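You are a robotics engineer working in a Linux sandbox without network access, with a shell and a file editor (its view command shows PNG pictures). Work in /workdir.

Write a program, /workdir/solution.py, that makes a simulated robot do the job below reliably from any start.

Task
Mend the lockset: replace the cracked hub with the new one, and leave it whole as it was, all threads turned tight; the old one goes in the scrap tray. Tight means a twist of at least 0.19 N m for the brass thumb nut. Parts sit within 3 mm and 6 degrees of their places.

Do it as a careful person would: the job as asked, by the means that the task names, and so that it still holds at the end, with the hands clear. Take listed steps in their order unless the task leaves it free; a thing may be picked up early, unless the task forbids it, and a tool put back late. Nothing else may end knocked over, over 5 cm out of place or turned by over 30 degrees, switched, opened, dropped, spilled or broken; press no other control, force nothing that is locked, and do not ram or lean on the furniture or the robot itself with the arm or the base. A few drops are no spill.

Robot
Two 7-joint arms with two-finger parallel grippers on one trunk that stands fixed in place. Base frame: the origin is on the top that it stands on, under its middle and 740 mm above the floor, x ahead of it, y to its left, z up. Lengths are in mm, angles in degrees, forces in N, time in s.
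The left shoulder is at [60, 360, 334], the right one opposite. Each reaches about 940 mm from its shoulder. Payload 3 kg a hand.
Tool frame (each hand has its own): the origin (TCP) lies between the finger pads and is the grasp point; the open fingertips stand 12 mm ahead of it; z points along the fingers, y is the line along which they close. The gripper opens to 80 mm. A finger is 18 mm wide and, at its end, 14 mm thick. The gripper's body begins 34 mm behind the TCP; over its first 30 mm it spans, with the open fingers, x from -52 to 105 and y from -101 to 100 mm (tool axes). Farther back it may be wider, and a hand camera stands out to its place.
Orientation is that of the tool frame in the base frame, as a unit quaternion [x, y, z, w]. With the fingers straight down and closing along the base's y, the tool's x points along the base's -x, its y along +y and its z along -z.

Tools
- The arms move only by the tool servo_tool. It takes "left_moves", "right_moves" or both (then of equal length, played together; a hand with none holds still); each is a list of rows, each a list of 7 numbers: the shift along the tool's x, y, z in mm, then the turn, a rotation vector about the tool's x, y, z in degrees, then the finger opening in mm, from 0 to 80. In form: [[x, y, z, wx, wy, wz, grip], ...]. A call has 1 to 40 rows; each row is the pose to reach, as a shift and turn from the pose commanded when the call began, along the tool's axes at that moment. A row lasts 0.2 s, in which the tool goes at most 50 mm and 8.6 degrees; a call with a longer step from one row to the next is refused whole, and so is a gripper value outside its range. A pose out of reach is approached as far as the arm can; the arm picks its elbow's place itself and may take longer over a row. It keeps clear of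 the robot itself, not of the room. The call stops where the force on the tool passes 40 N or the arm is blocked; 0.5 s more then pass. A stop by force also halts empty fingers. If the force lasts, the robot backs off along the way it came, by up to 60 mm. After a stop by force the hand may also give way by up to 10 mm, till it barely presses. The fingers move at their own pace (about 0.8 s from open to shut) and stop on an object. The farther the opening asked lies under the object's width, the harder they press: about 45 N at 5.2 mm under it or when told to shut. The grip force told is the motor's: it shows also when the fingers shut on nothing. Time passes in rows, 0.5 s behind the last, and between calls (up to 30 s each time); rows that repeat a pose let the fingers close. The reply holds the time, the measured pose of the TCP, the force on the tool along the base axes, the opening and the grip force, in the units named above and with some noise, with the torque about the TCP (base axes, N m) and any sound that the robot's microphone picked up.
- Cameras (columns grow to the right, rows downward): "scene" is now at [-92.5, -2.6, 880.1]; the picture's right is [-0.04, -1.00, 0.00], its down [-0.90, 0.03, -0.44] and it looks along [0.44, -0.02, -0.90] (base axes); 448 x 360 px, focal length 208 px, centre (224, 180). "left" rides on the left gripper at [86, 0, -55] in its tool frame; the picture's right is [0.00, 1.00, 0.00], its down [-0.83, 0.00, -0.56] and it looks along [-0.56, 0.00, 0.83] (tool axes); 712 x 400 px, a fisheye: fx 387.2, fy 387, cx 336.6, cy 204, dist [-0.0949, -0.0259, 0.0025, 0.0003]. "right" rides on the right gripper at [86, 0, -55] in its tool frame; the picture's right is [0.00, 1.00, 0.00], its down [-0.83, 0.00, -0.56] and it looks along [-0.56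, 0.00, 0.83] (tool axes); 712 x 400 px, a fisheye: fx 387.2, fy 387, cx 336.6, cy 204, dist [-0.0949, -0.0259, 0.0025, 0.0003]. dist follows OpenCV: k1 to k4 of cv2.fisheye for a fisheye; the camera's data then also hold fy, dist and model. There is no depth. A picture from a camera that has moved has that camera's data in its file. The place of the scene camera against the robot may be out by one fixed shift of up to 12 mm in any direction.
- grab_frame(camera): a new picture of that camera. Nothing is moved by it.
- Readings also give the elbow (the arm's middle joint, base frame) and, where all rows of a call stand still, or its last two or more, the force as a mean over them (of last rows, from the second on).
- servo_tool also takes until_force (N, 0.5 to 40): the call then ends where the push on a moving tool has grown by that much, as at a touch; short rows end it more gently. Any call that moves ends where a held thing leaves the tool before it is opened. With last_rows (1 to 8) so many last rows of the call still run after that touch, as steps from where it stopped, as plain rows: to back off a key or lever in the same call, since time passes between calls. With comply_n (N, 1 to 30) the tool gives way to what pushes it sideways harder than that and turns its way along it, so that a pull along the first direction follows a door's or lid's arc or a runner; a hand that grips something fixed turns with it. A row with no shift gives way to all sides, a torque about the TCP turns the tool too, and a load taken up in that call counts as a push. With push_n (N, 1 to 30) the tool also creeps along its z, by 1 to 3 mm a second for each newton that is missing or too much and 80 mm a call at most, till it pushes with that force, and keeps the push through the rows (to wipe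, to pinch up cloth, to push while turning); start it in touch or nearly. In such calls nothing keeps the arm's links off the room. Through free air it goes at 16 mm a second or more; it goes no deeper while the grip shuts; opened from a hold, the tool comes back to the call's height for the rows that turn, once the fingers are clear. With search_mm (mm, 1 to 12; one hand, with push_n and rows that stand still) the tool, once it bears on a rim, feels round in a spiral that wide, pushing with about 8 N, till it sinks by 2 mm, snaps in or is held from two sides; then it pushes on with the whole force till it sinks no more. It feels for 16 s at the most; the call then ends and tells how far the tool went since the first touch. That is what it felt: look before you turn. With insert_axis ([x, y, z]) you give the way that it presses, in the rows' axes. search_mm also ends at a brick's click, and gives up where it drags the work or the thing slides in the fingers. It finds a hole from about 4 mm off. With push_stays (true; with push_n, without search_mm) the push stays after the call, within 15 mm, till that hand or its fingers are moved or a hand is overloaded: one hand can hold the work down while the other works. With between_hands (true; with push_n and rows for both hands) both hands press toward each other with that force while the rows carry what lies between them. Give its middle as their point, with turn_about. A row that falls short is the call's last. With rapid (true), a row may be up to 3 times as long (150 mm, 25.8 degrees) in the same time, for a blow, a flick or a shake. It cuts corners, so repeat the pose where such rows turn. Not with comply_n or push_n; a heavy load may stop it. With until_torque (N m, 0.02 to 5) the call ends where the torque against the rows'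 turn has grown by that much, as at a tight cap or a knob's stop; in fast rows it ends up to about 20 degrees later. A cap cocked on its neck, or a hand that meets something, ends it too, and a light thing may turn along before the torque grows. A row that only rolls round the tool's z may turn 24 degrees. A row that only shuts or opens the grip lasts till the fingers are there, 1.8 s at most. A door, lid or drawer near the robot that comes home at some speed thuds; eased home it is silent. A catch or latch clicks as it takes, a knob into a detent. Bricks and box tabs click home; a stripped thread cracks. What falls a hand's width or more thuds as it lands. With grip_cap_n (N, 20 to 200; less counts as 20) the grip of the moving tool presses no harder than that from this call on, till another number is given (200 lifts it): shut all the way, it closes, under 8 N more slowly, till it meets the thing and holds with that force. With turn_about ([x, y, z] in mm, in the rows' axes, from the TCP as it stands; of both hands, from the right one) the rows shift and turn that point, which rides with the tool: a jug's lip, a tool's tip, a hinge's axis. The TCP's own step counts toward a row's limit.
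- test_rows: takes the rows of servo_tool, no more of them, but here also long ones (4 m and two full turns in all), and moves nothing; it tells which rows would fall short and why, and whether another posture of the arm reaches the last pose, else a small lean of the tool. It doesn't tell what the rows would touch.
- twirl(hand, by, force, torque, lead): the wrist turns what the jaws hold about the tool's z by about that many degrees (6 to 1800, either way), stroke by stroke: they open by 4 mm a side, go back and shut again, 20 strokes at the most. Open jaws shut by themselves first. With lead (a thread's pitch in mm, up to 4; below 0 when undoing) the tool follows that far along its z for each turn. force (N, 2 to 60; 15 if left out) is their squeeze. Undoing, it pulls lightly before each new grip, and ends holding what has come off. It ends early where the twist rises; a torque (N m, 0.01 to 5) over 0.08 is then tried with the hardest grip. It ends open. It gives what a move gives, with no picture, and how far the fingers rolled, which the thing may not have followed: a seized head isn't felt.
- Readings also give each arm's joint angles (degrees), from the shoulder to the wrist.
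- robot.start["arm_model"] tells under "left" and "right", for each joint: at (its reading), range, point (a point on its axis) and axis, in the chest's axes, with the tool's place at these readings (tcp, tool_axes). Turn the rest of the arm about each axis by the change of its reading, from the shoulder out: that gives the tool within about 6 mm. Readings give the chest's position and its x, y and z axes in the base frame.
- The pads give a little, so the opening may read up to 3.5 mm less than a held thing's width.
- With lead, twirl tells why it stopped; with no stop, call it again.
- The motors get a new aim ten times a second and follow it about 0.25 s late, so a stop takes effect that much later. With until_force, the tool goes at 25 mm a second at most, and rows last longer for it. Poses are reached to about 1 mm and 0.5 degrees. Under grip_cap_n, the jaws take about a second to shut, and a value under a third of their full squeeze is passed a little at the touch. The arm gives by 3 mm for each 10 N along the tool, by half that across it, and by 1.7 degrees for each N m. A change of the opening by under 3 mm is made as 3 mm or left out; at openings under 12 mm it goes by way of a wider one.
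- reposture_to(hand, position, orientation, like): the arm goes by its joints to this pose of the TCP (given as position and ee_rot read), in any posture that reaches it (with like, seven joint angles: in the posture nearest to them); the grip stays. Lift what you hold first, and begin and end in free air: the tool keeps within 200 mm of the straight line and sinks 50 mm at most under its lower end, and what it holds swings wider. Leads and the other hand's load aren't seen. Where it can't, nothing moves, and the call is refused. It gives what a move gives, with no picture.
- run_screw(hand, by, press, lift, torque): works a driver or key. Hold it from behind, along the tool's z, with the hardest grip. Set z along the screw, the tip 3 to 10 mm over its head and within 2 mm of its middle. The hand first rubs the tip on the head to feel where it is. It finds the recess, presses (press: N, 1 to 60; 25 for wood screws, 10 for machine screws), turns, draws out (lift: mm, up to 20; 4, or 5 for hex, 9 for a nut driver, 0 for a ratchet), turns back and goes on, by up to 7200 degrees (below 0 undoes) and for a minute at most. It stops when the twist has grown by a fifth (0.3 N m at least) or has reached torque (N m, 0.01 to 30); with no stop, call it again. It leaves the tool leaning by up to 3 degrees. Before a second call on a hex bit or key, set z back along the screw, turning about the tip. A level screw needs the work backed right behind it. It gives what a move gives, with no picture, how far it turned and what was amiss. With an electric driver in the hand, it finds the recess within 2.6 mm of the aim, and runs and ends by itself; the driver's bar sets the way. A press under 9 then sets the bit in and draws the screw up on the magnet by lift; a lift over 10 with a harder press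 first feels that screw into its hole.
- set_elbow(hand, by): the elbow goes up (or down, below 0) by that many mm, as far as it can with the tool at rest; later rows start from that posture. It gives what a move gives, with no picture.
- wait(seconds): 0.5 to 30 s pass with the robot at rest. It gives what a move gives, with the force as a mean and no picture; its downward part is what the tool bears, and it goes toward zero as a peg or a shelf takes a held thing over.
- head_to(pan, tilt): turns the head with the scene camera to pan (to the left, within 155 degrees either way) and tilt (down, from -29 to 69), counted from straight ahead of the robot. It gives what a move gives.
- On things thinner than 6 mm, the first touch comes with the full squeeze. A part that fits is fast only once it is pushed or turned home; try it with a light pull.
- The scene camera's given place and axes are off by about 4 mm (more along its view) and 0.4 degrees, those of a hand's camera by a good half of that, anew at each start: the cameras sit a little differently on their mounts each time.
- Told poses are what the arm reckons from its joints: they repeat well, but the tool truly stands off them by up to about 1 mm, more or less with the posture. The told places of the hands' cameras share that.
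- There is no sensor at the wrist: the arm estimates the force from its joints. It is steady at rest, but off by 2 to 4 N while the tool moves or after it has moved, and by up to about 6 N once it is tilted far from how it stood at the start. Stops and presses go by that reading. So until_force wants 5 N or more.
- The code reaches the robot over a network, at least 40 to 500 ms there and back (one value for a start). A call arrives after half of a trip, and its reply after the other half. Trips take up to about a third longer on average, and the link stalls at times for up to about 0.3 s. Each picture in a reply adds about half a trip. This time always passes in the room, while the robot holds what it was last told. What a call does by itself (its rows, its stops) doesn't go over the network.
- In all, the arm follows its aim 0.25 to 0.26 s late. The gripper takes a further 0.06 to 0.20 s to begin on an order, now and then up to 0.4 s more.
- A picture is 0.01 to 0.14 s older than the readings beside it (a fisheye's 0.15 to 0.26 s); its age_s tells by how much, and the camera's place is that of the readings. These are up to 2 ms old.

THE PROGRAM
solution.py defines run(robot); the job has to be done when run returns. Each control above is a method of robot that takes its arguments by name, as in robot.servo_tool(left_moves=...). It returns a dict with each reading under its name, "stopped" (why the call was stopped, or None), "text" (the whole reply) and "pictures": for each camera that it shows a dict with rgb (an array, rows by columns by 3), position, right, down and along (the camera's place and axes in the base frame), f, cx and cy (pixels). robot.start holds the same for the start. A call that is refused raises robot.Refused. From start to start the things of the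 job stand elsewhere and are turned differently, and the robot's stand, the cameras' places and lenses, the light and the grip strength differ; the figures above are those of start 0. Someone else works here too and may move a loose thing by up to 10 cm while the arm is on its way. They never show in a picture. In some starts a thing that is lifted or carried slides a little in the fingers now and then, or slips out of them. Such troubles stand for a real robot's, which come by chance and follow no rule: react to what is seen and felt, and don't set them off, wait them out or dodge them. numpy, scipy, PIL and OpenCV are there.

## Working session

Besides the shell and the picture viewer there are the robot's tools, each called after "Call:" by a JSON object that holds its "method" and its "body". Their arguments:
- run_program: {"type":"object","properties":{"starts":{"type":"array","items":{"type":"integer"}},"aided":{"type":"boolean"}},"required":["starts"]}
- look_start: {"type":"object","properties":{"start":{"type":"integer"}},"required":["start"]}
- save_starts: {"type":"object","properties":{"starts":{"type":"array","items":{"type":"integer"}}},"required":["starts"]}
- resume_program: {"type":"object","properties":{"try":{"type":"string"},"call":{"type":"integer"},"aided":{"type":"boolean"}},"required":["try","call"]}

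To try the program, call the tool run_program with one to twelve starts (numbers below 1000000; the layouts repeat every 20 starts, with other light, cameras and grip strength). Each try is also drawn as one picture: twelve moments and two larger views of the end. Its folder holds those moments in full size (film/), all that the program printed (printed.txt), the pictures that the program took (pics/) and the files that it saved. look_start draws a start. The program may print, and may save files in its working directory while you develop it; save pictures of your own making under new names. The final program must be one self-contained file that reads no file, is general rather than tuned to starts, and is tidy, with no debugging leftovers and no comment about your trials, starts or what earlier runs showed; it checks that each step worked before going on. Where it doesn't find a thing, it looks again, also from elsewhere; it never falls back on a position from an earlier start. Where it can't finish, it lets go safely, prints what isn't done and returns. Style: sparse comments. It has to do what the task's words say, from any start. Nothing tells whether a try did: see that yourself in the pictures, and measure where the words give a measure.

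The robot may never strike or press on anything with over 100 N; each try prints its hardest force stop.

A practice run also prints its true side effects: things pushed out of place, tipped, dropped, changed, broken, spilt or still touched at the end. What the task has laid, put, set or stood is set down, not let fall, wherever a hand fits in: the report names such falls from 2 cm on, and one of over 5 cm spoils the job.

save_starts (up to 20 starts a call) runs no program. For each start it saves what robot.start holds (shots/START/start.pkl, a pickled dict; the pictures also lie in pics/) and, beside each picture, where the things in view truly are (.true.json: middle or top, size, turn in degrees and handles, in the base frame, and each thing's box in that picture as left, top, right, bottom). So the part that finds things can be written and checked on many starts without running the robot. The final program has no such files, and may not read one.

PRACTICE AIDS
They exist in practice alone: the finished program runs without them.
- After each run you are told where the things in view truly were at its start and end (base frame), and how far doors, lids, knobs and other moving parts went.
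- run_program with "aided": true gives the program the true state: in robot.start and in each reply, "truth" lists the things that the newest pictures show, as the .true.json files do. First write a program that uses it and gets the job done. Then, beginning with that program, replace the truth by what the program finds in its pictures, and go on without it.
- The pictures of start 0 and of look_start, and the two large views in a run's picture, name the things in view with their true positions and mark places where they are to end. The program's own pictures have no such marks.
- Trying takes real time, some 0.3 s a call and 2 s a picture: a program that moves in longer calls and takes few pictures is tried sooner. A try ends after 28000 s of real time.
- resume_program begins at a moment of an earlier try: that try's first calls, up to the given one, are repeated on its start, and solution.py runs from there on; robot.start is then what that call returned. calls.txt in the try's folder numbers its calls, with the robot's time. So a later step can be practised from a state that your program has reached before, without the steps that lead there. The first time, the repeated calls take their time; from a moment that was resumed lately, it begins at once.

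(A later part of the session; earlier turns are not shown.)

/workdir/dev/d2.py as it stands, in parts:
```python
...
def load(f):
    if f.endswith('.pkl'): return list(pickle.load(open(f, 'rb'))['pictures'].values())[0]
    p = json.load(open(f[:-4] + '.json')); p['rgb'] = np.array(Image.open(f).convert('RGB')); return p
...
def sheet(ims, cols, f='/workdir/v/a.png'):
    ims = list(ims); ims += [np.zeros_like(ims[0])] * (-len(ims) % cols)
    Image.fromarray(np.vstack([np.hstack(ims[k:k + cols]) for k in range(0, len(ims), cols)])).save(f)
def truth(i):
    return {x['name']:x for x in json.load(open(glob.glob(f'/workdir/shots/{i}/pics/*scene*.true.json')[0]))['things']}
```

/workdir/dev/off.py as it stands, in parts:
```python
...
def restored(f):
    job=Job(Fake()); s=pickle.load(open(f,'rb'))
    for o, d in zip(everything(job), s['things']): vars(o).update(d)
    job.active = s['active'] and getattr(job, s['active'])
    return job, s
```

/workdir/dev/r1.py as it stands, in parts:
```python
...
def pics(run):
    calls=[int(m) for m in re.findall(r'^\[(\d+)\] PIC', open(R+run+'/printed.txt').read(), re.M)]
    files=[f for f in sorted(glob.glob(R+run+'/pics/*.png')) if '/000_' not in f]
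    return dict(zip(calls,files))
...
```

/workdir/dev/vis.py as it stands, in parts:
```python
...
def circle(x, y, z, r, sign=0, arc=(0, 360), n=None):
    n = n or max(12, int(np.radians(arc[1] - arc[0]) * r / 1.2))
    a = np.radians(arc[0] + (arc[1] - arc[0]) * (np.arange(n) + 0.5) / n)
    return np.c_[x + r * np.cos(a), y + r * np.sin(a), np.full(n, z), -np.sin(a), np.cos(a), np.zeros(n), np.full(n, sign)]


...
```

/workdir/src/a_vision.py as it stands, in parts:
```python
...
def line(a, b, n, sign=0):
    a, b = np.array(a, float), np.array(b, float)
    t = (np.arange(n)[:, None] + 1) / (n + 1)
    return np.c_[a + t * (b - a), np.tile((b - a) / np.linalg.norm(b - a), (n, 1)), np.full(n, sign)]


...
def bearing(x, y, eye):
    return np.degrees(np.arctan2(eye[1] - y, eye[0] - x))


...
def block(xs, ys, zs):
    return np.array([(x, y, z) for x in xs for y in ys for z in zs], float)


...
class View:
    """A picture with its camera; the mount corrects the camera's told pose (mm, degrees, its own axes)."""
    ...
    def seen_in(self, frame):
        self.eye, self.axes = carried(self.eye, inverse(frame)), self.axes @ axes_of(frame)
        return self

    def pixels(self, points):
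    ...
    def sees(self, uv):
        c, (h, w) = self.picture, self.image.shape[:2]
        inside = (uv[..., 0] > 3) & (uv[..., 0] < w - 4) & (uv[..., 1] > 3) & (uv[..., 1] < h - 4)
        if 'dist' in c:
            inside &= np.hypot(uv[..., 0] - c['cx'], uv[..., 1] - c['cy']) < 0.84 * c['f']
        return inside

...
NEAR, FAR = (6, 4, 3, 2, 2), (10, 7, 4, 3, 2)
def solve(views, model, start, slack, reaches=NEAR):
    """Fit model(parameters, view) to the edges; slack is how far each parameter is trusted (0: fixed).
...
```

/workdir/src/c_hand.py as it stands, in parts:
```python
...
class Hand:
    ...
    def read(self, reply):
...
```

```bash
cd /workdir/src; cat e_job.py z_dev.py x_drop.py x_cfg.py
```

```text
class Job(Lookout):
    def __init__(self, robot):
        super().__init__(robot)
        self.tried = []

    def steps(self):
        bench = self.bench
        outer = bench.rose, *bench.nuts, bench.cover, bench.lever
        return [('find the lock', self.find_lock),
                ('take the knob off', self.strip, bench.knob),
                ('find the new hub and the tray', self.survey),
                *((f'take the {part.name} off', self.strip, part) for part in outer),
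                ('scrap the cracked hub', self.scrap),
                *((f'fit the {part.name}', self.fit, part) for part in (bench.new_hub, bench.lever, bench.cover)),
                *(step for nut in bench.nuts for step in (('put a nut on', self.fit, nut), ('tighten it', self.tighten, nut))),
                *((f'fit the {part.name}', self.fit, part) for part in (bench.rose, bench.knob))]

    # Picking up

    def close_on(self, hand, part, goal, width, gap):
        """Shut the fingers on a part, and return how it lies in them."""
        hand.opening = gap
        hand.travel(goal)
        for above in (20, 17):
            hand.move(goal + pose(z=above))
        if not hand.glide(goal[2], 10) or hand.pose[2] < goal[2] + 2:
            hand.grip(0)
        if abs(hand.width - width) > 2.5:
            part.place = 'astray'
            raise Failed(f'the fingers did not get at the {part.name}')
        x, _, z = carried(goal[:3], inverse(hand.pose))
        return compose(pose(x, 0, z), compose(inverse(goal), part.pose))

    def grasp(self, hand, part):
        hand.opening = part.gap
        self.locate(hand, part)
        goal = self.over(hand, part, part.pose)
        if part.symmetry < 360:
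            part.pose = pose(*part.pose[:3], goal[3] - part.over[3])
        return self.close_on(hand, part, goal, part.width, part.gap)

    def draw_out(self, hand):
        part, z = hand.load, hand.pose[2]
        if hand.glide(z + part.depth + 3, 20):
            hand.glide(z, 10)
            hand.release('astray')
            raise Failed(f'the {part.name} does not come free')

    def pick(self, hand, part):
        hold = self.grasp(hand, part)
        if part in self.bench.nuts and part.place == 'lock':
            self.unscrew(hand, part)
            hold = inverse(part.over)
        hand.take(part, hold)
        self.draw_out(hand)

    def unscrew(self, hand, nut):
        left = 360 * (nut.seat[2] + THREAD - 0.6 - nut.pose[2]) / PITCH
        while left > 0:
            stroke = hand.room(1)
            hand.roll(stroke, 0, PITCH)
            hand.roll(-hand.room(-1), nut.gap)
            left -= stroke
        hand.twirl(by=-900, lead=-PITCH)
        hand.opening = 0
        if abs(hand.width - nut.width) > 2.5:
            nut.place = 'astray'
            raise Failed('the nut has not come off its stud')

    def landings(self, hand, part, hold):
        """How a held part can be set on a level top, the best first: its own lean then, and the hand's."""
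        up = axes_of(hold)[:, 2]
        askew = np.degrees(np.arctan2(up[0], up[2]))
        for lean in (*part.landings, abs(askew)):
            attitude = leaning(np.copysign(lean, askew) - askew)
            if tilt(attitude) < 58:
                room = carried(hand.shape(0), attitude)[:, 2].min() - part.foot(compose(attitude, hold))[2]
                if room > -2.5:
                    yield lean, attitude

    def ways_to_grip(self, hand, part):
        """Grips on a part that lies anyhow; first the firm ones that stand it up with little lean."""
        relief, ways = self.bench.relief(), []
        for (grip, width, gap), lean, aside in product(part.grips, np.arange(-180, 180, 7.5), (0, -4, 4)):
            centre = compose(part.pose, grip - pose(z=6))
            goal = compose(compose(centre, leaning(lean)), pose(aside, 0, 6))
            for opening in (gap, width + 6) if hand.can_lean(goal) else ():
                lift = max(1 - relief.clearance(carried(hand.shape(opening), goal)), 0)
                lifted = goal + pose(z=lift)
                x, _, z = carried(centre[:3], inverse(lifted))
                if abs(x) < 6.5 and z > -10.5:
                    landing, attitude = next(self.landings(hand, part, compose(inverse(lifted), part.pose)), (180, goal))
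                    cost = (max(tilt(goal), tilt(attitude)) + abs(lean) / 4 + abs(wrap(goal[3] - self.facing(hand, part))) / 20
                            + 3 * lift + abs(aside) / 2 + 10 * (opening < gap) + 20 * (width != part.width))
                    cost += 0.6 * landing if landing <= part.rocks else 150 if landing < 110 else 300
                    ways.append((cost, lifted, width, opening))
                    break
        return [way[1:] for way in sorted(ways, key=lambda way: way[0])]

    def fetch(self, part):
        """Pick up a part that lies anyhow, with a grip that has not failed on it yet."""
        bench, usual = self.bench, self.usual(part)
        if part is bench.knob:
            bench.stand.pose = self.find(usual, bench.stand, bench.stand.pose)
        for hand in (usual, self.other(usual)):
            for goal, width, gap in self.ways_to_grip(hand, part)[:60]:
                untried = all(np.abs(wrap(goal - other)).max() > 5 for other in self.tried)
                if untried and self.use(hand).can_go(goal):
                    note('fetch', hand.side, goal, width, gap)
                    self.tried.append(goal)
                    hand.take(part, self.close_on(hand, part, goal, width, gap))
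                    self.tried.clear()
                    self.draw_out(hand)
                    return True
        return False

    # Setting down

    def placing(self, hand, target):
        """The upright hand's pose that brings its load to the target."""
        yaw, best = compose(target, inverse(hand.hold))[3], self.facing(hand, hand.load)
        turn = best + wrap(yaw - best, hand.load.symmetry) - yaw
        return upright(compose(target + pose(yaw=turn), inverse(hand.hold)))

    def lower_onto(self, hand, goal):
        """Lower the load until it touches, and tell whether that was at the goal's height."""
        hand.travel(goal)
        touched = hand.glide(goal[2] - 7, 9, creep=12)
        note('touch', hand.pose - goal)
        return touched and hand.pose[2] < goal[2] + 9

    def ways_down(self, hand, blocked):
        """Hand poses that set the load down, with its place then. Where the hand can't lean far enough to stand it
        upright, it is left to rock upright, or laid down to be gripped afresh."""
        bench, part = self.bench, hand.load
        spots = bench.free_spots(part, (hand, self.usual(part)), blocked)
        if part.spot is not None and not blocked:
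            spots.insert(0, part.spot)
        relief, stand = bench.relief(), [] if blocked or part is not bench.knob else [bench.stand.pose[:3] + [0, 0, 4]]
        for lean, attitude in self.landings(hand, part, hand.hold):
            place = 'astray' if lean else 'stand' if part is bench.knob else 'board'
            points = np.vstack([hand.shape(part.gap)] + [carried(part.solid.cloud, hand.hold)] * (place != 'stand'))
            for spot, turn in product(stand if place == 'stand' else spots[:4], sorted(range(-150, 181, 30), key=abs)):
                goal = compose(pose(yaw=self.facing(hand, part) + turn), attitude)
                goal += pose(*spot - part.foot(compose(goal, hand.hold)))
                if hand.can_lean(goal) and relief.clearance(carried(points, goal)) > -3:
                    if tilt(goal) + tilt(hand.pose) < 10 or hand.can_go(goal):
                        yield goal, place

    def put_aside(self, hand):
        part, blocked = hand.load, []
        for _ in range(5):
            goal, place = next(self.ways_down(hand, blocked), (None, None))
            note('down', goal, place)
            if goal is None:
                break
            if place == 'stand' and tilt(goal) < 20:
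                hand.travel(goal, rest=2)
                if not self.check_hold(hand):
                    continue
            down = self.lower_onto(hand, goal)
            if place == 'stand' and not down:
                hand.push(search_mm=7)
                down = hand.pose[2] < goal[2] + 9
            if down:
                hand.release(place)
                if place != 'astray':
                    part.pose = upright(part.pose, BOARD_TOP + 4 * (place == 'stand'))
                return
            blocked.append(part.foot(compose(goal, hand.hold)))
        raise Failed(f'there is no place to put the {part.name} down')

    def press_in(self, hand, goal, feels):
        """Lower the load into its seat, feeling for the way in where it catches."""
        hand.settle(goal + pose(z=hand.load.depth))
        hand.glide(goal[2] - 6, 11)
        for options in feels:
            note('insert', hand.load.name, hand.pose - goal)
            if hand.pose[2] > goal[2] + 1.5:
                hand.push(**options)
        return hand.pose[2] < goal[2] + 1.5

    def insert(self, hand, seat):
        goal = self.placing(hand, seat)
        if self.press_in(hand, goal, ({}, {'search_mm': 2.5}, {'search_mm': 4})):
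            return True
        # A knob that has fallen may stand with its square spindle at any turn.
        turns = sorted(range(-42, 43, 7), key=abs)[1:] if hand.load is self.bench.knob else ()
        return any(self.press_in(hand, goal + pose(yaw=turn), ({},)) for turn in turns)

    # The steps

    def survey(self):
        bench = self.bench
        self.find_tray()
        if bench.new_hub.pose is None:
            bench.new_hub.pose, bench.new_hub.place = bench.beside_lock(0, -170), 'astray'
            self.recover()
        for part in (bench.cover, bench.lever, bench.rose, *bench.nuts):
            part.spot = next(iter(bench.free_spots(part, (self.right,))), None)

    def strip(self, part):
        bench, hand = self.bench, self.use(self.usual(part))
        if part.place == 'lock':
            if part is bench.knob:
                guess = bench.beside_lock(100, 300) if bench.stand.pose is None else bench.stand.pose
                bench.stand.pose = self.find(hand, bench.stand, guess)
            self.pick(hand, part)
            self.put_aside(hand)

    def scrap(self):
        bench, hub = self.bench, self.bench.old_hub
        self.find_tray()
        if hub.place != 'tray':
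            hand = self.use(self.right)
            self.pick(hand, hub)
            if not self.lower_onto(hand, self.placing(hand, pose(*bench.tray.pose[:3], bench.lock.pose[3]))):
                raise Failed('the cracked hub does not reach the floor of the tray')
            hand.release('tray')
            self.locate(hand, hub)
            self.find_tray()
        if not bench.in_tray(hub):
            hub.place = 'astray'
            raise Failed('the cracked hub is not in the tray')

    def fit(self, part):
        self.strip(part)
        hand = self.use(self.usual(part))
        seat = self.seat_for(hand, part)
        self.pick(hand, part)
        # The hub goes in turned a little, so that its arm clears the latch.
        askew = pose(yaw=-5 if part is self.bench.new_hub else 0)
        hand.travel(self.placing(hand, upright(seat + askew, 75)), rest=2)
        if not self.check_hold(hand):
            raise Failed(f'the {part.name} has slid in the fingers')
        if not self.insert(hand, seat + askew):
            self.draw_out(hand)
            raise Failed(f'the {part.name} does not go in')
        if askew[3]:
            hand.roll(-askew[3], 0)
        hand.release('lock')
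        part.pose = seat
        self.confirm(hand, part)

    def tighten(self, nut):
        if nut.place != 'lock':
            self.fit(nut)
        hand = self.use(self.right)
        self.grasp(hand, nut)
        left = 360 * ((nut.pose[2] - nut.seat[2]) / PITCH - 1)
        while left > 30:
            stroke = min(hand.room(-1), left)
            if hand.roll(-stroke, 0, PITCH, until_torque=0.35):
                break
            hand.roll(min(hand.room(1), left - stroke + 150), nut.gap)
            left -= stroke
        tight = any('torque asked' in hand.twirl(by=900, torque=0.28, lead=PITCH) for _ in range(3))
        hand.grip(nut.gap)
        self.gauge(hand, nut)
        if not tight or nut.pose[2] > nut.seat[2] + 1.5:
            raise Failed('the nut is not down tight')

    # When something has gone wrong

    def retrieve(self, part):
        """Find a part that has gone astray, and see to it that it stands where it can be picked up."""
        bench, usual = self.bench, self.usual(part)
        p = part.pose = self.seek(part)
        seat, level = bench.seat(part), tilt(p) < 6
        fingers = carried(usual.shape(part.gap), self.over(usual, part, upright(p, BOARD_TOP)))
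        stands = level and abs(p[2] - BOARD_TOP) < 3 and usual.reaches(p) and bench.relief(part).clearance(fingers) > 0
        if level and apart(p, seat) < 4 and p[2] < seat[2] + part.depth:
            part.pose, part.place = upright(p, max(p[2], seat[2])), 'lock'
        elif level and part is bench.knob and 14.5 < p[2] < 20:
            bench.stand.pose = upright(p, BOARD_TOP)
            part.pose, part.place = upright(p, BOARD_TOP + 4), 'stand'
        elif stands and part is not bench.knob:
            part.pose, part.place = upright(p, BOARD_TOP), 'board'
        elif self.fetch(part):
            self.clear(self.active)
        elif part is bench.old_hub and bench.in_tray(part):
            part.place = 'tray'
        else:
            raise Failed(f'the {part.name} lies where the fingers do not get at it')

    def clear(self, hand):
        if hand.load:
            self.put_aside(hand)
        elif hand.opening == 0:
            hand.let_go()
        if hand.twisted:
            hand.unwind()

    def recover(self):
        """Get the hands empty and every part to a known place."""
        for hand in (self.left, self.right):
            self.clear(hand)
        for part in self.bench.parts:
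            for _ in range(5):
                if part.place == 'astray':
                    self.retrieve(part)
            if part.place == 'astray':
                raise Failed(f'the {part.name} does not stay upright')

    def carry_out(self, step, *parts):
        for tries_left in range(7, -1, -1):
            try:
                self.recover()
                return step(*parts)
            except (Failed, self.robot.Refused) as trouble:
                if not tries_left or isinstance(trouble, Lost):
                    raise
                print(f'Trying again: {trouble}.')

    def withdraw(self):
        for hand in (self.left, self.right):
            for action in (self.clear, Hand.unload, Hand.park):
                try:
                    action(hand)
                except (Failed, self.robot.Refused) as trouble:
                    print(f'While withdrawing: {trouble}.')


def run(robot):
    job = Job(robot)
    steps = job.steps()
    try:
        while steps:
            job.carry_out(*steps[0][1:])
            steps.pop(0)
        print('The lock is mended.')
    except (Failed, robot.Refused) as trouble:
        print(f'Stopped: {trouble}. Not done: {", ".join(step[0] for step in steps)}.')
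    finally:
        job.withdraw()


import pickle, time
np.set_printoptions(precision=2, suppress=True, linewidth=200)
def note(*a):
    print('  *', *[round(float(x), 2) if isinstance(x, (float, np.floating)) else x for x in a])
NAMES = ('hub', 'nut', 'lever', 'cover', 'rose', 'knob', 'scrap')
class Logged:
    def __init__(s, robot, calls=0):
        s.robot, s.start, s.Refused, s.calls = robot, robot.start, robot.Refused, calls
    def __getattr__(s, name):
        def call(**kw):
            r = getattr(s.robot, name)(**kw); s.calls += 1
            if name == 'grab_frame':
                print(f'[{s.calls}] PIC', kw['camera'], '; '.join(f"{t['name'].split()[-1]} {[int(v) for v in t['centre']]} {t['yaw']:.0f} {t.get('tilt')}" for t in r.get('truth', []) if 'centre' in t and any(n in t['name'] for n in NAMES)))
                return r
            if name == 'test_rows':
                print(f'[{s.calls}] TEST', r['text'][:140].replace('\n', ' '))
                return r
            side = kw.get('hand') or ('left' if 'left_moves' in kw else 'right')
            rows = kw.get(side + '_moves')
            p = pose_of(r[side + '_position'], Rotation.from_quat(r[side + '_ee_rot']).as_matrix() * FLIP)
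            extra = {k: v for k, v in kw.items() if not k.endswith('moves') and k not in ('hand', 'insert_axis')}
            sounds = {k: v for k, v in r.items() if 'sound' in k and v} or [l for l in r['text'].split('\n') if 'sound' in l or 'heard' in l]
            print(f"[{s.calls}] {r['time_s']:.0f}s {side[0]} {name[:5]}", len(rows) if rows else '', extra or '', p.round(1), 'j', [round(v) for v in r[side + '_joint angles']], 'F', r[side + '_force'], 'w', r[side + '_gripper_width'], r[side + '_grip_force'], (r['stopped'] or '')[:150].replace('the commanded pose', '|').split('|')[0], sounds or '')
            return r
        return call
def everything(job):
    b = job.bench
    return (b.lock, b.stand, b.tray, *b.parts, job.left, job.right)
def state(job):
    keep = lambda o: {k: v for k, v in vars(o).items() if k in ('pose', 'place', 'spot', 'mount', 'opening', 'calibrated')}
    return dict(things=[keep(o) for o in everything(job)], active=job.active and job.active.side, calls=job.robot.calls)
def restore(job, s):
    for o, d in zip(everything(job), s['things']):
        if isinstance(o, Hand): d = {k: v for k, v in d.items() if k != 'pose'}
        vars(o).update(d)
    job.robot.calls, job.active = s['calls'], s['active'] and getattr(job, s['active'])
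_carry = Job.carry_out
def _logged(job, step, *parts):
    job.k = getattr(job, 'k', -1) + 1
    if job.k < FIRST or job.k > LAST: return
    print('=== STEP', job.k, step.__name__, [p.name for p in parts], 'after call', job.robot.calls)
    pickle.dump(state(job), open(f'state{job.k}.pkl', 'wb'))
    _carry(job, step, *parts)
Job.carry_out = _logged
_inspect = Lookout.inspect
def _kept(job, part, guess):
    pickle.dump(dict(state(job), part=job.bench.parts.index(part), guess=guess), open(f'inspect{job.robot.calls}.pkl', 'wb'))
    t = time.process_time(); ok = _inspect(job, part, guess); note('inspect took', time.process_time() - t)
    return ok
Lookout.inspect = _kept
_init = Job.__init__
def _restored(job, robot):
    _init(job, robot)
    if STATE: restore(job, pickle.loads(STATE))
Job.__init__ = _restored
_run = run
def run(robot):
    _run(Logged(robot))
FIRST, LAST, STATE = 0, 99, None

RNG = None
DROPPED = {}
_travel = Hand.travel
def _dropping(hand, goal, rest=0):
    global RNG
    if RNG is None: RNG = np.random.default_rng(int(np.asarray(hand.robot.start['pictures']['scene']['rgb']).sum()) + SALT)
    part = hand.load
    if part is not None and tilt(hand.hold) < 10 and tilt(hand.pose) < 10 and apart(goal, hand.pose) > 30:
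        key = (id(part), 'fit' if apart(goal, hand.bench.lock.pose) < 80 else 'strip')
        if key not in DROPPED:
            DROPPED[key] = RNG.random() < CHANCE.get((part.name, key[1]), 0)
            if DROPPED[key]:
                there = hand.pose + hand.step_to(goal) * np.clip(RNG.uniform(-0.15, 1.15), 0, 1)
                lean = RNG.uniform(-1, 1) * LEAN.get(part.name, 0)
                there = compose(upright(there, 0), leaning(lean))
                _travel(hand, there)
                print('!!! DROPPING', part.name, hand.pose, lean)
                hand.load = None
                hand.grip(min(hand.width + 14, 80))
                hand.load = part
                hand.grip(0)
    _travel(hand, goal, rest)
Hand.travel = _dropping
SALT = 2
CHANCE = {(n, p): 0.3 for n in ('knob', 'rose', 'nut', 'cover', 'lever', 'cracked hub', 'new hub') for p in ('strip', 'fit')}
LEAN = {'nut': 40, 'rose': 20, 'lever': 20, 'cracked hub': 15, 'new hub': 15, 'cover': 8, 'knob': 8}
```

```bash
cd /workdir/dev; cat off.py r1.py r2.py r3.py seg.sh lg.sh; ls ../runs
```

```text
import sys, pickle, json, glob, time, re
from PIL import Image
src=''.join(open(f'/workdir/src/{f}.py').read() for f in 'a_vision b_parts c_bench c_hand d_look e_job'.split())
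exec(open('/workdir/dev/d2.py').read())
exec(compile(src,'sol','exec'))
def note(*a): print('  *', *[round(float(x), 2) if isinstance(x, (float, np.floating)) else x for x in a])
class Fake:
    class Refused(Exception): pass
    start = pickle.load(open('/workdir/shots/0/start.pkl','rb'))
def everything(job):
    b = job.bench
    return (b.lock, b.stand, b.tray, *b.parts, job.left, job.right)
def restored(f):
    job=Job(Fake()); s=pickle.load(open(f,'rb'))
    for o, d in zip(everything(job), s['things']): vars(o).update(d)
    job.active = s['active'] and getattr(job, s['active'])
    return job, s
exec(open('/workdir/dev/off.py').read())
def pics(run):
    calls=[int(m) for m in re.findall(r'^\[(\d+)\] PIC', open(R+run+'/printed.txt').read(), re.M)]
    files=[f for f in sorted(glob.glob(R+run+'/pics/*.png')) if '/000_' not in f]
    return dict(zip(calls,files))
def truths(run):
    return {int(m[0]):m[1] for m in re.findall(r'^\[(\d+)\] PIC \w+ (.*)', open(R+run+'/printed.txt').read(), re.M)}
def raw(f,size=(475,267)):
    im=np.array(Image.open(f).convert('RGB'))[::-1,::-1]
    return cv2.resize((255*(im/255.)**0.75).astype(np.uint8),size,interpolation=cv2.INTER_AREA)
exec(open('/workdir/dev/r1.py').read())
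_note=note
def note(*a):
    if a[0]!='  lie' or VERB: _note(*a)
VERB=False
def replay(run, call, verbose=False):
    global VERB; VERB=verbose
    job,s=restored(f'{R}{run}/inspect{call}.pkl'); P=pics(run); calls=[c for c in P if c>call]
    part=job.bench.parts[s['part']]; used=[]
    def look(hand, vp):
        c=calls.pop(0); p=load(P[c]); side=P[c].split('_')[-1][:-4]; used.append(View(p, getattr(job,side).mount)); return used[-1]
    job.look=look; job.use=lambda h:h
    t=time.time(); fits=job.inspect(part,s['guess']); print('   took',round(time.time()-t), [x for x in truths(run)[call].split('; ') if x.split()[0] in part.name])
    return job,part,fits,used
if __name__=='__main__':
  ims=[]
  for a in sys.argv[1:]:
    run,call=a.split(':'); job,part,fits,views=replay(run,int(call))
    if fits:
        p,m=max(fits,key=lambda f:f[1]); part.pose=p
        ims.append(overlay(views[0],seen_from(part.solid.outline,p,views[0].eye),(300,240)))
        if m>0.5:
            hand=job.usual(part); t=time.time(); ways=job.ways_to_grip(hand,part); print('   ways',len(ways),ways[:1],round(time.time()-t,1))
  if ims: sheet(ims,4)
__name__='x'
exec(open('/workdir/dev/r2.py').read())
ims=[]
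for a in sys.argv[1:]:
    run,call=a.split(':'); job,part,fits,views=replay(run,int(call),True)
    p,m=max(fits,key=lambda f:f[1])
    ims+=[overlay(v,seen_from(part.solid.outline,p,v.eye),(380,330)) for v in views]
sheet(ims,3)
#!/bin/bash
# seg.sh run pattern nth before after word : log segment with the truth of one part only
f=/workdir/runs/$1/printed.txt; n=$(grep -n "$2" $f | sed -n "$3p" | cut -d: -f1)
sed -n "$((n-$4)),$((n+$5))p" $f | grep -v "  lie \|took\|TEST" | python3 -c "
import sys,re
last=None
for l in sys.stdin:
    l=l.rstrip()
    if ' PIC ' in l:
        t='; '.join(x for x in re.sub(r'.*PIC \w+ ','',l).split('; ') if '$6' in x)
        if t!=last: print(l.split(' PIC')[0],'PIC',t)
        last=t
    elif '${7:-}'=='' and ' servo ' in l and 'stopped' not in l: continue
    else: print(re.sub(r' +',' ',re.sub(r' j \[.*?\]','',l))[:150])
"
#!/bin/bash
# lg.sh run : condensed log
grep -v "  lie \|servo\|PIC\|calib\|twirl\|TEST\|inspect took" /workdir/runs/$1/printed.txt | cut -c1-${2:-150}
002_start0
003_start0
004_start0
005_start0
006_start0
007_start0
008_start0
009_start0
010_start0
010_start1
011_start2
011_start3
011_start4
011_start5
011_start6
011_start7
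011_start8
011_start9
012_start4
013_start0
014_start0
015_start10
015_start11
015_start12
015_start13
016_start0
017_start14
017_start15
017_start16
017_start17
017_start18
017_start19
017_start20
017_start21
```

```bash
cd /workdir; cat dev/d2.py; python - <<'E'
import json,glob
for s in (0,1,2,3,15,20):
    for f in sorted(glob.glob(f'shots/{s}/pics/*scene*.true.json')):
        t=json.load(open(f))
        th=t if isinstance(t,list) else t.get('things',t)
        for x in th:
            if any(k in x['name'] for k in ('leaf','board','cloth','case')): print(s,{k:v for k,v in x.items() if k!='box'})
E
```

```text
import sys, pickle, json, glob, time
from PIL import Image
exec(open('/workdir/src/a_vision.py').read()); exec(open('/workdir/src/b_parts.py').read())
np.set_printoptions(precision=2, suppress=True, linewidth=200)
R='/workdir/runs/'
def load(f):
    if f.endswith('.pkl'): return list(pickle.load(open(f, 'rb'))['pictures'].values())[0]
    p = json.load(open(f[:-4] + '.json')); p['rgb'] = np.array(Image.open(f).convert('RGB')); return p
def overlay(v, shape, size=(400,330), pad=12, gam=0.7):
    uv = v.pixels(shape[:, :3]); uv = uv[v.sees(uv)]
    if not len(uv): return np.zeros((size[1], size[0], 3), np.uint8)
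    lo = np.maximum(uv.min(0) - pad, 0).astype(int); hi = np.minimum(uv.max(0) + pad, v.image.shape[1::-1]).astype(int)
    im = (255 * (np.asarray(v.picture['rgb'])[lo[1]:hi[1], lo[0]:hi[0]] / 255.) ** gam).astype(np.uint8)
    zoom = min(size[0] / im.shape[1], size[1] / im.shape[0])
    im = cv2.resize(im, None, fx=zoom, fy=zoom, interpolation=cv2.INTER_CUBIC)
    for p in ((uv - lo + .5) * zoom - .5): cv2.circle(im, tuple(np.round(p * 4).astype(int)), 4, (0, 255, 0), -1, cv2.LINE_AA, 2)
    if 'dist' in v.picture: im = np.ascontiguousarray(im[::-1, ::-1])
    o = np.zeros((size[1], size[0], 3), np.uint8); im = im[:size[1], :size[0]]; o[:im.shape[0], :im.shape[1]] = im
    return o
def sheet(ims, cols, f='/workdir/v/a.png'):
    ims = list(ims); ims += [np.zeros_like(ims[0])] * (-len(ims) % cols)
    Image.fromarray(np.vstack([np.hstack(ims[k:k + cols]) for k in range(0, len(ims), cols)])).save(f)
def truth(i):
    return {x['name']:x for x in json.load(open(glob.glob(f'/workdir/shots/{i}/pics/*scene*.true.json')[0]))['things']}
0 {'name': 'lock leaflet', 'centre': [605.0, 170.0, 133.0], 'size': [420.0, 193.0, 265.0], 'yaw': -90.0, 'tilt': 0, 'foot_top_z': [0.0, 265.0]}
1 {'name': 'lock leaflet', 'centre': [655.0, 70.0, 133.0], 'size': [420.0, 193.0, 265.0], 'yaw': -90.0, 'tilt': 0, 'foot_top_z': [0.0, 265.0]}
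1 {'name': 'lock case', 'centre': [375.0, 78.0, 34.0], 'size': [167.0, 100.0, 43.0], 'yaw': -90.0, 'tilt': 0, 'foot_top_z': [12.0, 55.0]}
1 {'name': 'lock work board', 'centre': [375.0, 70.0, 24.0], 'size': [800.0, 340.0, 48.0], 'yaw': -90.0, 'tilt': 0, 'foot_top_z': [0.0, 48.0]}
2 {'name': 'lock leaflet', 'centre': [655.0, 120.0, 133.0], 'size': [420.0, 193.0, 265.0], 'yaw': -90.0, 'tilt': 0, 'foot_top_z': [0.0, 265.0]}
2 {'name': 'lock case', 'centre': [375.0, 129.0, 34.0], 'size': [167.0, 100.0, 43.0], 'yaw': -90.0, 'tilt': 0, 'foot_top_z': [12.0, 55.0]}
2 {'name': 'lock work board', 'centre': [375.0, 120.0, 24.0], 'size': [800.0, 340.0, 48.0], 'yaw': -90.0, 'tilt': 0, 'foot_top_z': [0.0, 48.0]}
2 {'name': 'drop cloth', 'centre': [479.0, -439.0, 25.0], 'corners': [[415.0, -333.0, 16.0], [493.0, -566.0, 1.0], [543.0, -562.0, 20.0], [545.0, -332.0, 31.0]], 'top_z': 86.0, 'own_corners': [[558.0, -536.0, 7.0], [511.0, -442.0, 1.0], [560.0, -362.0, 40.0], [396.0, -436.0, 3.0]], 'lies_open': 0.16}
3 {'name': 'lock leaflet', 'centre': [655.0, 120.0, 133.0], 'size': [420.0, 193.0, 265.0], 'yaw': -90.0, 'tilt': 0, 'foot_top_z': [0.0, 265.0]}
3 {'name': 'lock case', 'centre': [375.0, 128.0, 34.0], 'size': [167.0, 100.0, 43.0], 'yaw': -90.0, 'tilt': 0, 'foot_top_z': [12.0, 55.0]}
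3 {'name': 'drop cloth', 'centre': [478.0, -440.0, 25.0], 'corners': [[415.0, -333.0, 16.0], [493.0, -566.0, 1.0], [543.0, -563.0, 20.0], [545.0, -332.0, 31.0]], 'top_z': 86.0, 'own_corners': [[558.0, -537.0, 7.0], [511.0, -443.0, 1.0], [560.0, -362.0, 40.0], [396.0, -436.0, 3.0]], 'lies_open': 0.16}
3 {'name': 'lock work board', 'centre': [375.0, 120.0, 24.0], 'size': [800.0, 340.0, 48.0], 'yaw': -90.0, 'tilt': 0, 'foot_top_z': [0.0, 48.0]}
15 {'name': 'lock leaflet', 'centre': [664.0, 148.0, 133.0], 'size': [420.0, 193.0, 265.0], 'yaw': -90.0, 'tilt': 0, 'foot_top_z': [0.0, 265.0]}
15 {'name': 'lock case', 'centre': [375.0, 178.0, 34.0], 'size': [167.0, 100.0, 43.0], 'yaw': -90.0, 'tilt': 0, 'foot_top_z': [12.0, 55.0]}
15 {'name': 'lock work board', 'centre': [375.0, 170.0, 24.0], 'size': [800.0, 340.0, 48.0], 'yaw': -90.0, 'tilt': 0, 'foot_top_z': [0.0, 48.0]}
15 {'name': 'drop cloth', 'centre': [478.0, -390.0, 25.0], 'corners': [[415.0, -283.0, 16.0], [493.0, -516.0, 1.0], [543.0, -513.0, 20.0], [545.0, -282.0, 31.0]], 'top_z': 86.0, 'own_corners': [[558.0, -487.0, 7.0], [511.0, -393.0, 1.0], [560.0, -312.0, 40.0], [396.0, -386.0, 3.0]], 'lies_open': 0.16}
```

View /workdir/start0/pics/000_scene.png

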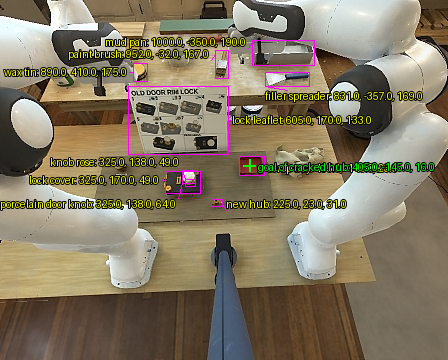

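```bash
cd /workdir; cat > dev/l1.py <<'E'
exec(open('/workdir/dev/r1.py').read())
run='017_start20'; P=pics(run)
print(open(R+run+'/printed.txt').read().split('mount')[1][:200])
ims=[]
sel=[]
for c,f in P.items():
    p=load(f)
    if 'dist' not in p: continue
    v=View(p)
    # how much of the leaflet box is in view
    pts=block((540,600,660),(-100,0,100,200,300),(20,130,250))
    k=v.sees(v.pixels(pts)).mean()
    sel.append((k,c,f,v.eye.round(), v.axes[2].round(2)))
for s in sorted(sel,key=lambda s:-s[0])[:12]: print(s)
E
python dev/l1.py; grep -n "leaflet" runs/017_start20/*.txt | head -5; ls runs/017_start20 | head -80 | tr '\n' ' '
```

```text
 [323.95 169.19   0.     0.08   0.01   0.02  -2.77  -2.41  -0.42   0.03  -0.17  -0.04] [323.91 169.2    0.     0.06   0.05   0.05  -2.73  -2.38  -0.38   0.01  -0.17  -0.02] 0.69
=== STEP 1 strip ['kno
(np.float64(0.7333333333333333), 339, '/workdir/runs/017_start20/pics/382_left.png', array([590., 287., 335.]), array([ 0.32, -0.46, -0.83]))
(np.float64(0.6888888888888889), 4, '/workdir/runs/017_start20/pics/004_left.png', array([233., 172., 355.]), array([ 0.56, -0.  , -0.83]))
(np.float64(0.6666666666666666), 344, '/workdir/runs/017_start20/pics/388_right.png', array([378.,  51., 294.]), array([ 0.53,  0.19, -0.83]))
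(np.float64(0.5333333333333333), 44, '/workdir/runs/017_start20/pics/054_right.png', array([ 324., -236.,  295.]), array([-0.  ,  0.57, -0.82]))
(np.float64(0.5333333333333333), 317, '/workdir/runs/017_start20/pics/358_right.png', array([523., -50., 296.]), array([-0.  ,  0.56, -0.83]))
(np.float64(0.5333333333333333), 349, '/workdir/runs/017_start20/pics/393_left.png', array([652., 205., 348.]), array([ 0.32, -0.46, -0.83]))
(np.float64(0.5333333333333333), 357, '/workdir/runs/017_start20/pics/402_left.png', array([522., 342., 258.]), array([ 0.32, -0.46, -0.83]))
(np.float64(0.5333333333333333), 380, '/workdir/runs/017_start20/pics/427_right.png', array([ 327., -235.,  296.]), array([-0.  ,  0.56, -0.83]))
(np.float64(0.5111111111111111), 46, '/workdir/runs/017_start20/pics/057_right.png', array([ 326., -155.,  296.]), array([-0.  ,  0.56, -0.83]))
(np.float64(0.4888888888888889), 70, '/workdir/runs/017_start20/pics/087_right.png', array([ 324., -117.,  294.]), array([-0.  ,  0.56, -0.83]))
(np.float64(0.4888888888888889), 290, '/workdir/runs/017_start20/pics/328_left.png', array([506., 342., 237.]), array([ 0.32, -0.46, -0.83]))
(np.float64(0.4666666666666667), 284, '/workdir/runs/017_start20/pics/321_right.png', array([362., -49., 295.]), array([-0.  ,  0.56, -0.83]))
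calls.txt film film.png inspect112.pkl inspect284.pkl inspect292.pkl inspect299.pkl inspect307.pkl inspect313.pkl inspect317.pkl inspect326.pkl inspect333.pkl inspect344.pkl inspect351.pkl inspect359.pkl inspect372.pkl inspect380.pkl inspect386.pkl inspect392.pkl inspect402.pkl inspect408.pkl inspect414.pkl inspect423.pkl inspect429.pkl inspect437.pkl inspect443.pkl inspect449.pkl inspect46.pkl inspect70.pkl pics printed.txt solution.py state0.pkl state1.pkl state10.pkl state11.pkl state12.pkl state2.pkl state3.pkl state4.pkl state5.pkl state6.pkl state7.pkl state8.pkl state9.pkl 
```

```bash
cd /workdir; python - <<'E'
from PIL import Image
a=Image.open('runs/017_start20/film/'+sorted(__import__('os').listdir('runs/017_start20/film'))[-1]); print(a.size)
import os; print(sorted(os.listdir('runs/017_start20/film')))
E
```

```text
(640, 400)
['00_0s.png', '01_35s.png', '02_63s.png', '03_130s.png', '04_208s.png', '05_317s.png', '06_399s.png', '07_550s.png', '08_774s.png', '09_1051s.png', '10_1193s.png', '11_1356s.png']
```

```bash
cd /workdir; cat > dev/l2.py <<'E'
exec(open('/workdir/dev/r1.py').read())
ims=[]
for f in ('004_left','054_right','358_right','087_right'):
    p=load(f'{R}017_start20/pics/{f}.png'); v=View(p)
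    im=(255*(p['rgb']/255.)**0.75).astype(np.uint8).copy()
    for (x0,z0,x1,z1,col) in ((508.5,0,701.5,265,(255,0,0)),(508.5,0,605,265,(0,255,0))):
        for a,b in (((x0,-40,z0),(x0,380,z0)),((x0,-40,z0),(x1,-40,z1)),((x0,380,z0),(x1,380,z1)),((x1,-40,z1),(x1,380,z1))):
            uv=v.pixels(line(a,b,60)[:,:3])
            for q in uv[v.sees(uv)]: cv2.circle(im,tuple(np.round(q).astype(int)),1,col,-1)
    ims.append(np.ascontiguousarray(im[::-1,::-1]))
sheet(ims,2)
E
python dev/l2.py
```

```text
(no output)
```

View /workdir/v/a.png

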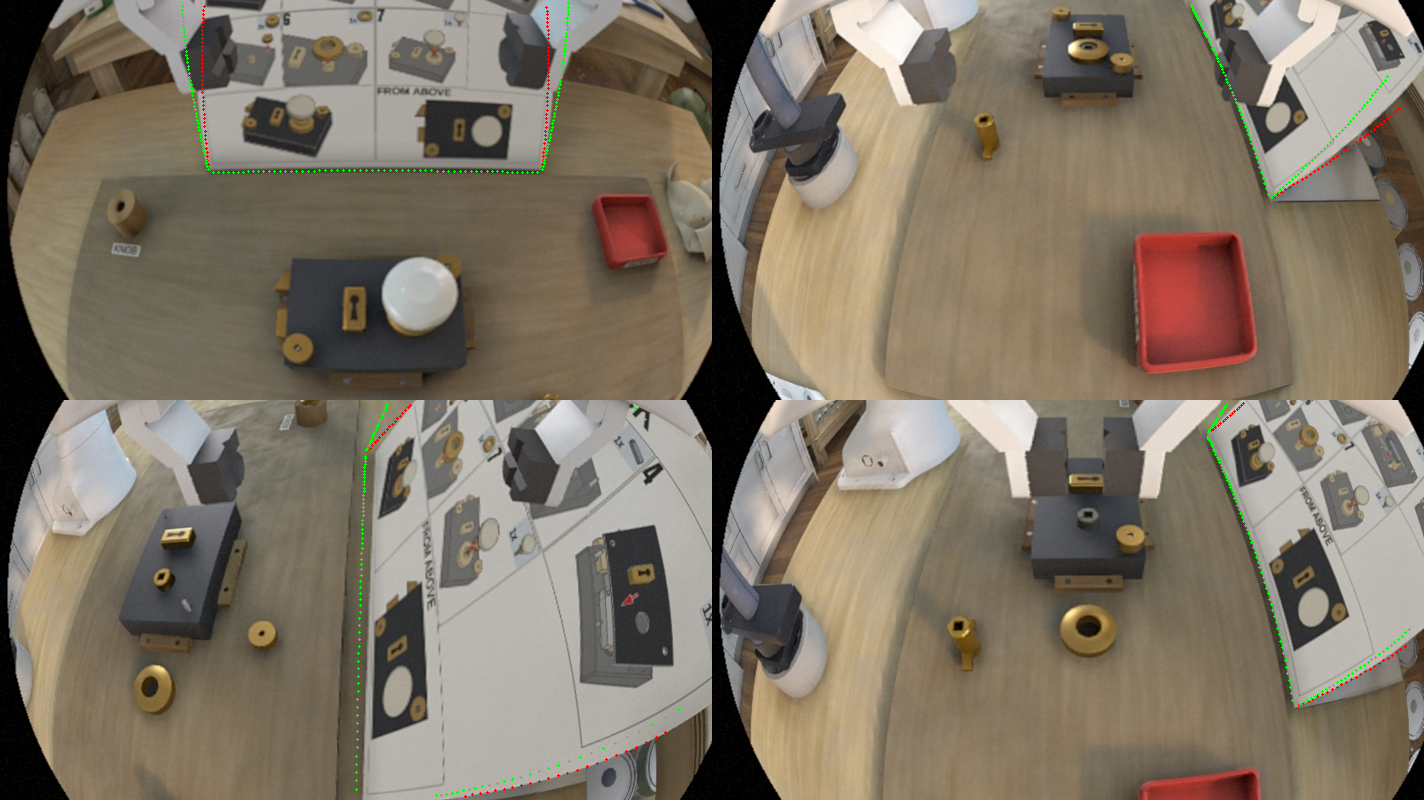

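```bash
cd /workdir; cat > dev/l2.py <<'E'
exec(open('/workdir/dev/r1.py').read())
job,s=restored(R+'017_start20/state5.pkl')
views=[View(load(f'{R}017_start20/pics/{f}.png'), getattr(job,f[4:]).mount) for f in ('004_left','054_right','087_right','057_right')]
def model(p,view):
    x0,y0,x1,z0=p
    return np.vstack([line((x0,y0-210,z0),(x0,y0+210,z0),40),line((x0,y0-210,z0),(x1,y0-210,265),60),line((x0,y0+210,z0),(x1,y0+210,265),60)])
for x1 in (630,645,660,675,690):
    p,sh=solve(views,model,(508,170,x1,3),(5,5,20,3),FAR); print(p,sh)
    if x1==660: q=p
ims=[]
for v in views:
    im=(255*(v.picture['rgb']/255.)**0.75).astype(np.uint8).copy()
    uv=v.pixels(model(q,v)[:,:3])
    for u in uv[v.sees(uv)]: cv2.circle(im,tuple(np.round(u).astype(int)),1,(0,255,0),-1)
    ims.append(np.ascontiguousarray(im[::-1,::-1]))
sheet(ims,2)
print(job.bench.lock.pose)
import collections
for s in range(20):
    try:
        t=truth(s); b=t.get('lock work board') or t.get('lock cover'); l=t['lock leaflet']; print(s, np.array(l['centre'])-b['centre'], l['yaw'], end=' | ')
    except Exception as e: print(s,e)
E
python dev/l2.py
```

```text
[507.19 169.1  663.78   6.27] 0.5842142866647908
[507.2  169.12 663.93   6.25] 0.5849843017054792
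[507.19 169.13 664.08   6.27] 0.5832018225960631
[507.19 169.15 664.26   6.27] 0.5832007337698466
[507.18 169.17 664.41   6.28] 0.5853448953269087
[324.9  169.97   0.    -0.05  -0.     0.  ]
0 [280.   0.  84.] -90.0 | 1 [280.   0. 109.] -90.0 | 2 [280.   0. 109.] -90.0 | 3 [280.   0. 109.] -90.0 | 4 [280.   0. 109.] -90.0 | 5 [283.  38. 109.] -91.0 | 6 [283.  21. 109.] -90.0 | 7 [284. -13. 109.] -89.0 | 8 [280.   0. 109.] -90.0 | 9 [280.   0. 109.] -90.0 | 10 [288. -83. 109.] -91.0 | 11 [280.   0.  84.] -90.0 | 12 [280.   0. 109.] -90.0 | 13 [280.   0. 109.] -90.0 | 14 [280.   0. 109.] -90.0 | 15 [289. -22. 109.] -90.0 | 16 [288. -40. 109.] -90.0 | 17 [283. -32.  84.] -89.0 | 18 [283.  -8. 109.] -91.0 | 19 [280.   0. 109.] -90.0 | 
```

```bash
cd /workdir; cat dev/r6.py; grep -n "STEP" runs/017_start16/printed.txt | tr '\n' ' '; echo; grep -n "STEP\|DROPP\|Trying\|Stopped" runs/017_start14/printed.txt runs/017_start18/printed.txt | cut -c1-150 | sed 's/runs.017_//; s/.printed.txt//'
```

```text
exec(open('/workdir/dev/r1.py').read())
out=pickle.load(open(R+'016_start0/palm.pkl','rb')); ims=[]
for k,(p,pic) in enumerate(out):
    v=View(pic).seen_in(p); print(v.eye)
    side=np.array([1,0,0.]) if abs(v.eye[1])>abs(v.eye[0]) else np.array([0,1,0.])
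    r,z=np.meshgrid(np.arange(-130,130,1/2.2),np.arange(170,-25,-1/2.2))
    im=v.colours(v.pixels(r[...,None]*side+z[...,None]*np.array([0,0,1.]))).clip(0,255)
    im=(255*(im/255)**0.6).astype(np.uint8)
    for zz in range(0,170,20): im[int((170-zz)*2.2),::4]=(0,255,0)
    for rr in range(-120,121,20): im[::4,int((rr+130)*2.2)]=(0,255,0)
    ims.append(im)
sheet(ims,2)
1:=== STEP 0 find_lock [] after call 0 23:=== STEP 1 strip ['knob'] after call 14 79:=== STEP 2 survey [] after call 38 143:=== STEP 3 strip ['rose'] after call 59 160:=== STEP 4 strip ['nut'] after call 72 195:=== STEP 5 strip ['nut'] after call 103 230:=== STEP 6 strip ['cover'] after call 134 250:=== STEP 7 strip ['lever'] after call 149 317:=== STEP 8 scrap [] after call 184 342:=== STEP 9 fit ['new hub'] after call 203 373:=== STEP 10 fit ['lever'] after call 226 402:=== STEP 11 fit ['cover'] after call 247 432:=== STEP 12 fit ['nut'] after call 269 462:=== STEP 13 tighten ['nut'] after call 291 495:=== STEP 14 fit ['nut'] after call 321 594:=== STEP 15 tighten ['nut'] after call 370 627:=== STEP 16 fit ['rose'] after call 400 728:=== STEP 17 fit ['knob'] after call 459 
start14:1:=== STEP 0 find_lock [] after call 0
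start14:23:=== STEP 1 strip ['knob'] after call 14
start14:46:=== STEP 2 survey [] after call 31
start14:112:=== STEP 3 strip ['rose'] after call 52
start14:125:!!! DROPPING rose [325.4    6.    85.    90.16  -3.     0.08] 3.085894225549599
start14:128:Trying again: the rose slipped out of the fingers.
start14:171:=== STEP 4 strip ['nut'] after call 74
start14:206:=== STEP 5 strip ['nut'] after call 105
start14:241:=== STEP 6 strip ['cover'] after call 136
start14:258:=== STEP 7 strip ['lever'] after call 149
start14:275:=== STEP 8 scrap [] after call 162
start14:291:!!! DROPPING cracked hub [364.5  -50.1   84.8   90.49 -13.49  -0.06] 13.274161817596273
start14:294:Trying again: the cracked hub slipped out of the fingers.
start14:376:=== STEP 9 fit ['new hub'] after call 209
start14:390:Trying again: the new hub slipped out of the fingers.
start14:467:=== STEP 10 fit ['lever'] after call 253
start14:482:!!! DROPPING lever [347.   127.1   84.    90.33 -13.81  -0.53] 13.39698411043873
start14:485:Trying again: the lever slipped out of the fingers.
start14:1100:Trying again: the fingers did not get at the lever.
start14:1696:Trying again: the fingers did not get at the lever.
start14:2306:Trying again: the fingers did not get at the lever.
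start14:3512:Trying again: the lever lies where the fingers do not get at it.
start14:4102:Trying again: the lever lies where the fingers do not get at it.
start14:4691:Trying again: the lever lies where the fingers do not get at it.
start14:5285:Stopped: the lever lies where the fingers do not get at it. Not done: fit the lever, fit the cover, put a nut on, ti
start18:1:=== STEP 0 find_lock [] after call 0
start18:23:=== STEP 1 strip ['knob'] after call 14
start18:51:=== STEP 2 survey [] after call 34
start18:116:=== STEP 3 strip ['rose'] after call 55
start18:129:Trying again: the rose slipped out of the fingers.
start18:187:=== STEP 4 strip ['nut'] after call 91
start18:218:!!! DROPPING nut [ 445.6    52.4    85.8  -176.38   -1.5    21.76] -22.0015107014469
start18:221:Trying again: the nut slipped out of the fingers.
start18:374:=== STEP 5 strip ['nut'] after call 153
start18:409:=== STEP 6 strip ['cover'] after call 184
start18:426:=== STEP 7 strip ['lever'] after call 197
start18:443:=== STEP 8 scrap [] after call 210
start18:457:Trying again: the cracked hub slipped out of the fingers.
start18:942:=== STEP 9 fit ['new hub'] after call 339
start18:973:=== STEP 10 fit ['lever'] after call 362
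start18:988:!!! DROPPING lever [418.4  127.4   86.4   89.92 -16.75   0.01] 16.778531967419497
start18:991:Trying again: the lever slipped out of the fingers.
start18:1485:Trying again: the lever lies where the fingers do not get at it.
start18:1772:Trying again: the lever lies where the fingers do not get at it.
start18:2220:Trying again: the lever lies where the fingers do not get at it.
start18:2696:Trying again: the lever lies where the fingers do not get at it.
start18:3186:Trying again: the lever lies where the fingers do not get at it.
start18:3489:Trying again: the lever lies where the fingers do not get at it.
start18:3943:Stopped: the lever lies where the fingers do not get at it. Not done: fit the lever, fit the cover, put a nut on, ti
```

```bash
cd /workdir; cat > dev/c1.py <<'E'
exec(open('/workdir/dev/r1.py').read())
run='017_start14'; job,s=restored(R+run+'/state10.pkl'); P=pics(run); lock=job.bench.lock.pose
sel=[]
for c,f in P.items():
    if c<253: continue
    p=load(f); side=f.split('_')[-1][:-4]
    v=View(p,getattr(job,side).mount).seen_in(lock)
    pts=block((-40,0,40),(-60,0,60),(25,))
    if v.sees(v.pixels(pts)).mean()>0.85 and v.eye[2]<200: sel.append((round(bearing(0,0,v.eye)),c,f[-13:],v.eye.round()))
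for x in sorted(sel,key=lambda x:x[0])[::3]: print(x)
E
python dev/c1.py | head -40
```

```text
(-177, 283, '066_right.png', array([-156.,   -8.,  176.]))
(-177, 992, '748_right.png', array([-155.,   -8.,  176.]))
(-165, 424, '219_right.png', array([-154.,  -41.,  176.]))
(-156, 717, '490_right.png', array([-127.,  -57.,  142.]))
(-154, 1448, '715_right.png', array([-40., -19., 146.]))
(-148, 1168, '407_right.png', array([-61., -38., 177.]))
(-143, 539, '328_right.png', array([-69., -52., 166.]))
(-142, 812, '580_right.png', array([-77., -60., 177.]))
(-142, 1407, '662_right.png', array([-77., -59., 177.]))
(-137, 1379, '633_right.png', array([-85., -79., 177.]))
(-136, 788, '558_right.png', array([-84., -80., 177.]))
(-130, 362, '149_right.png', array([-30., -36., 147.]))
(-127, 1484, '760_right.png', array([-31., -40., 145.]))
(-125, 377, '164_right.png', array([ -72., -105.,  165.]))
(-125, 984, '742_right.png', array([-62., -89., 176.]))
(-125, 1594, '872_right.png', array([-63., -90., 176.]))
(-123, 1677, '973_right.png', array([-32., -49., 166.]))
(-122, 1139, '372_right.png', array([-58., -94., 141.]))
(-121, 1660, '954_right.png', array([-58., -95., 140.]))
(-120, 975, '734_right.png', array([-48., -83., 164.]))
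(-117, 432, '227_right.png', array([ -72., -143.,  145.]))
(-117, 784, '554_right.png', array([ -67., -131.,  140.]))
(-117, 1609, '893_right.png', array([ -68., -135.,  145.]))
(-116, 963, '722_right.png', array([ -65., -131.,  141.]))
(-115, 525, '316_right.png', array([-30., -62., 146.]))
(-113, 1330, '582_right.png', array([ -53., -124.,  165.]))
(-112, 947, '706_right.png', array([ -53., -133.,  166.]))
(-112, 1562, '843_right.png', array([-23., -56., 177.]))
(-111, 1622, '912_right.png', array([-28., -74., 142.]))
(-110, 911, '671_right.png', array([-33., -89., 166.]))
(-109, 1160, '398_right.png', array([ -53., -150.,  166.]))
(-108, 1490, '766_right.png', array([-30., -94., 145.]))
(-105, 1498, '774_right.png', array([ -32., -122.,  165.]))
(-103, 680, '455_right.png', array([-21., -91., 165.]))
(-102, 1508, '789_right.png', array([ -23., -107.,  176.]))
(-101, 1174, '413_right.png', array([ -22., -113.,  165.]))
(-98, 1049, '220_right.png', array([ -31., -228.,  148.]))
(-95, 1405, '660_right.png', array([ -8., -96., 176.]))
(-94, 1028, '775_right.png', array([ -7., -96., 177.]))
(-91, 375, '162_right.png', array([  -3., -143.,  164.]))
```

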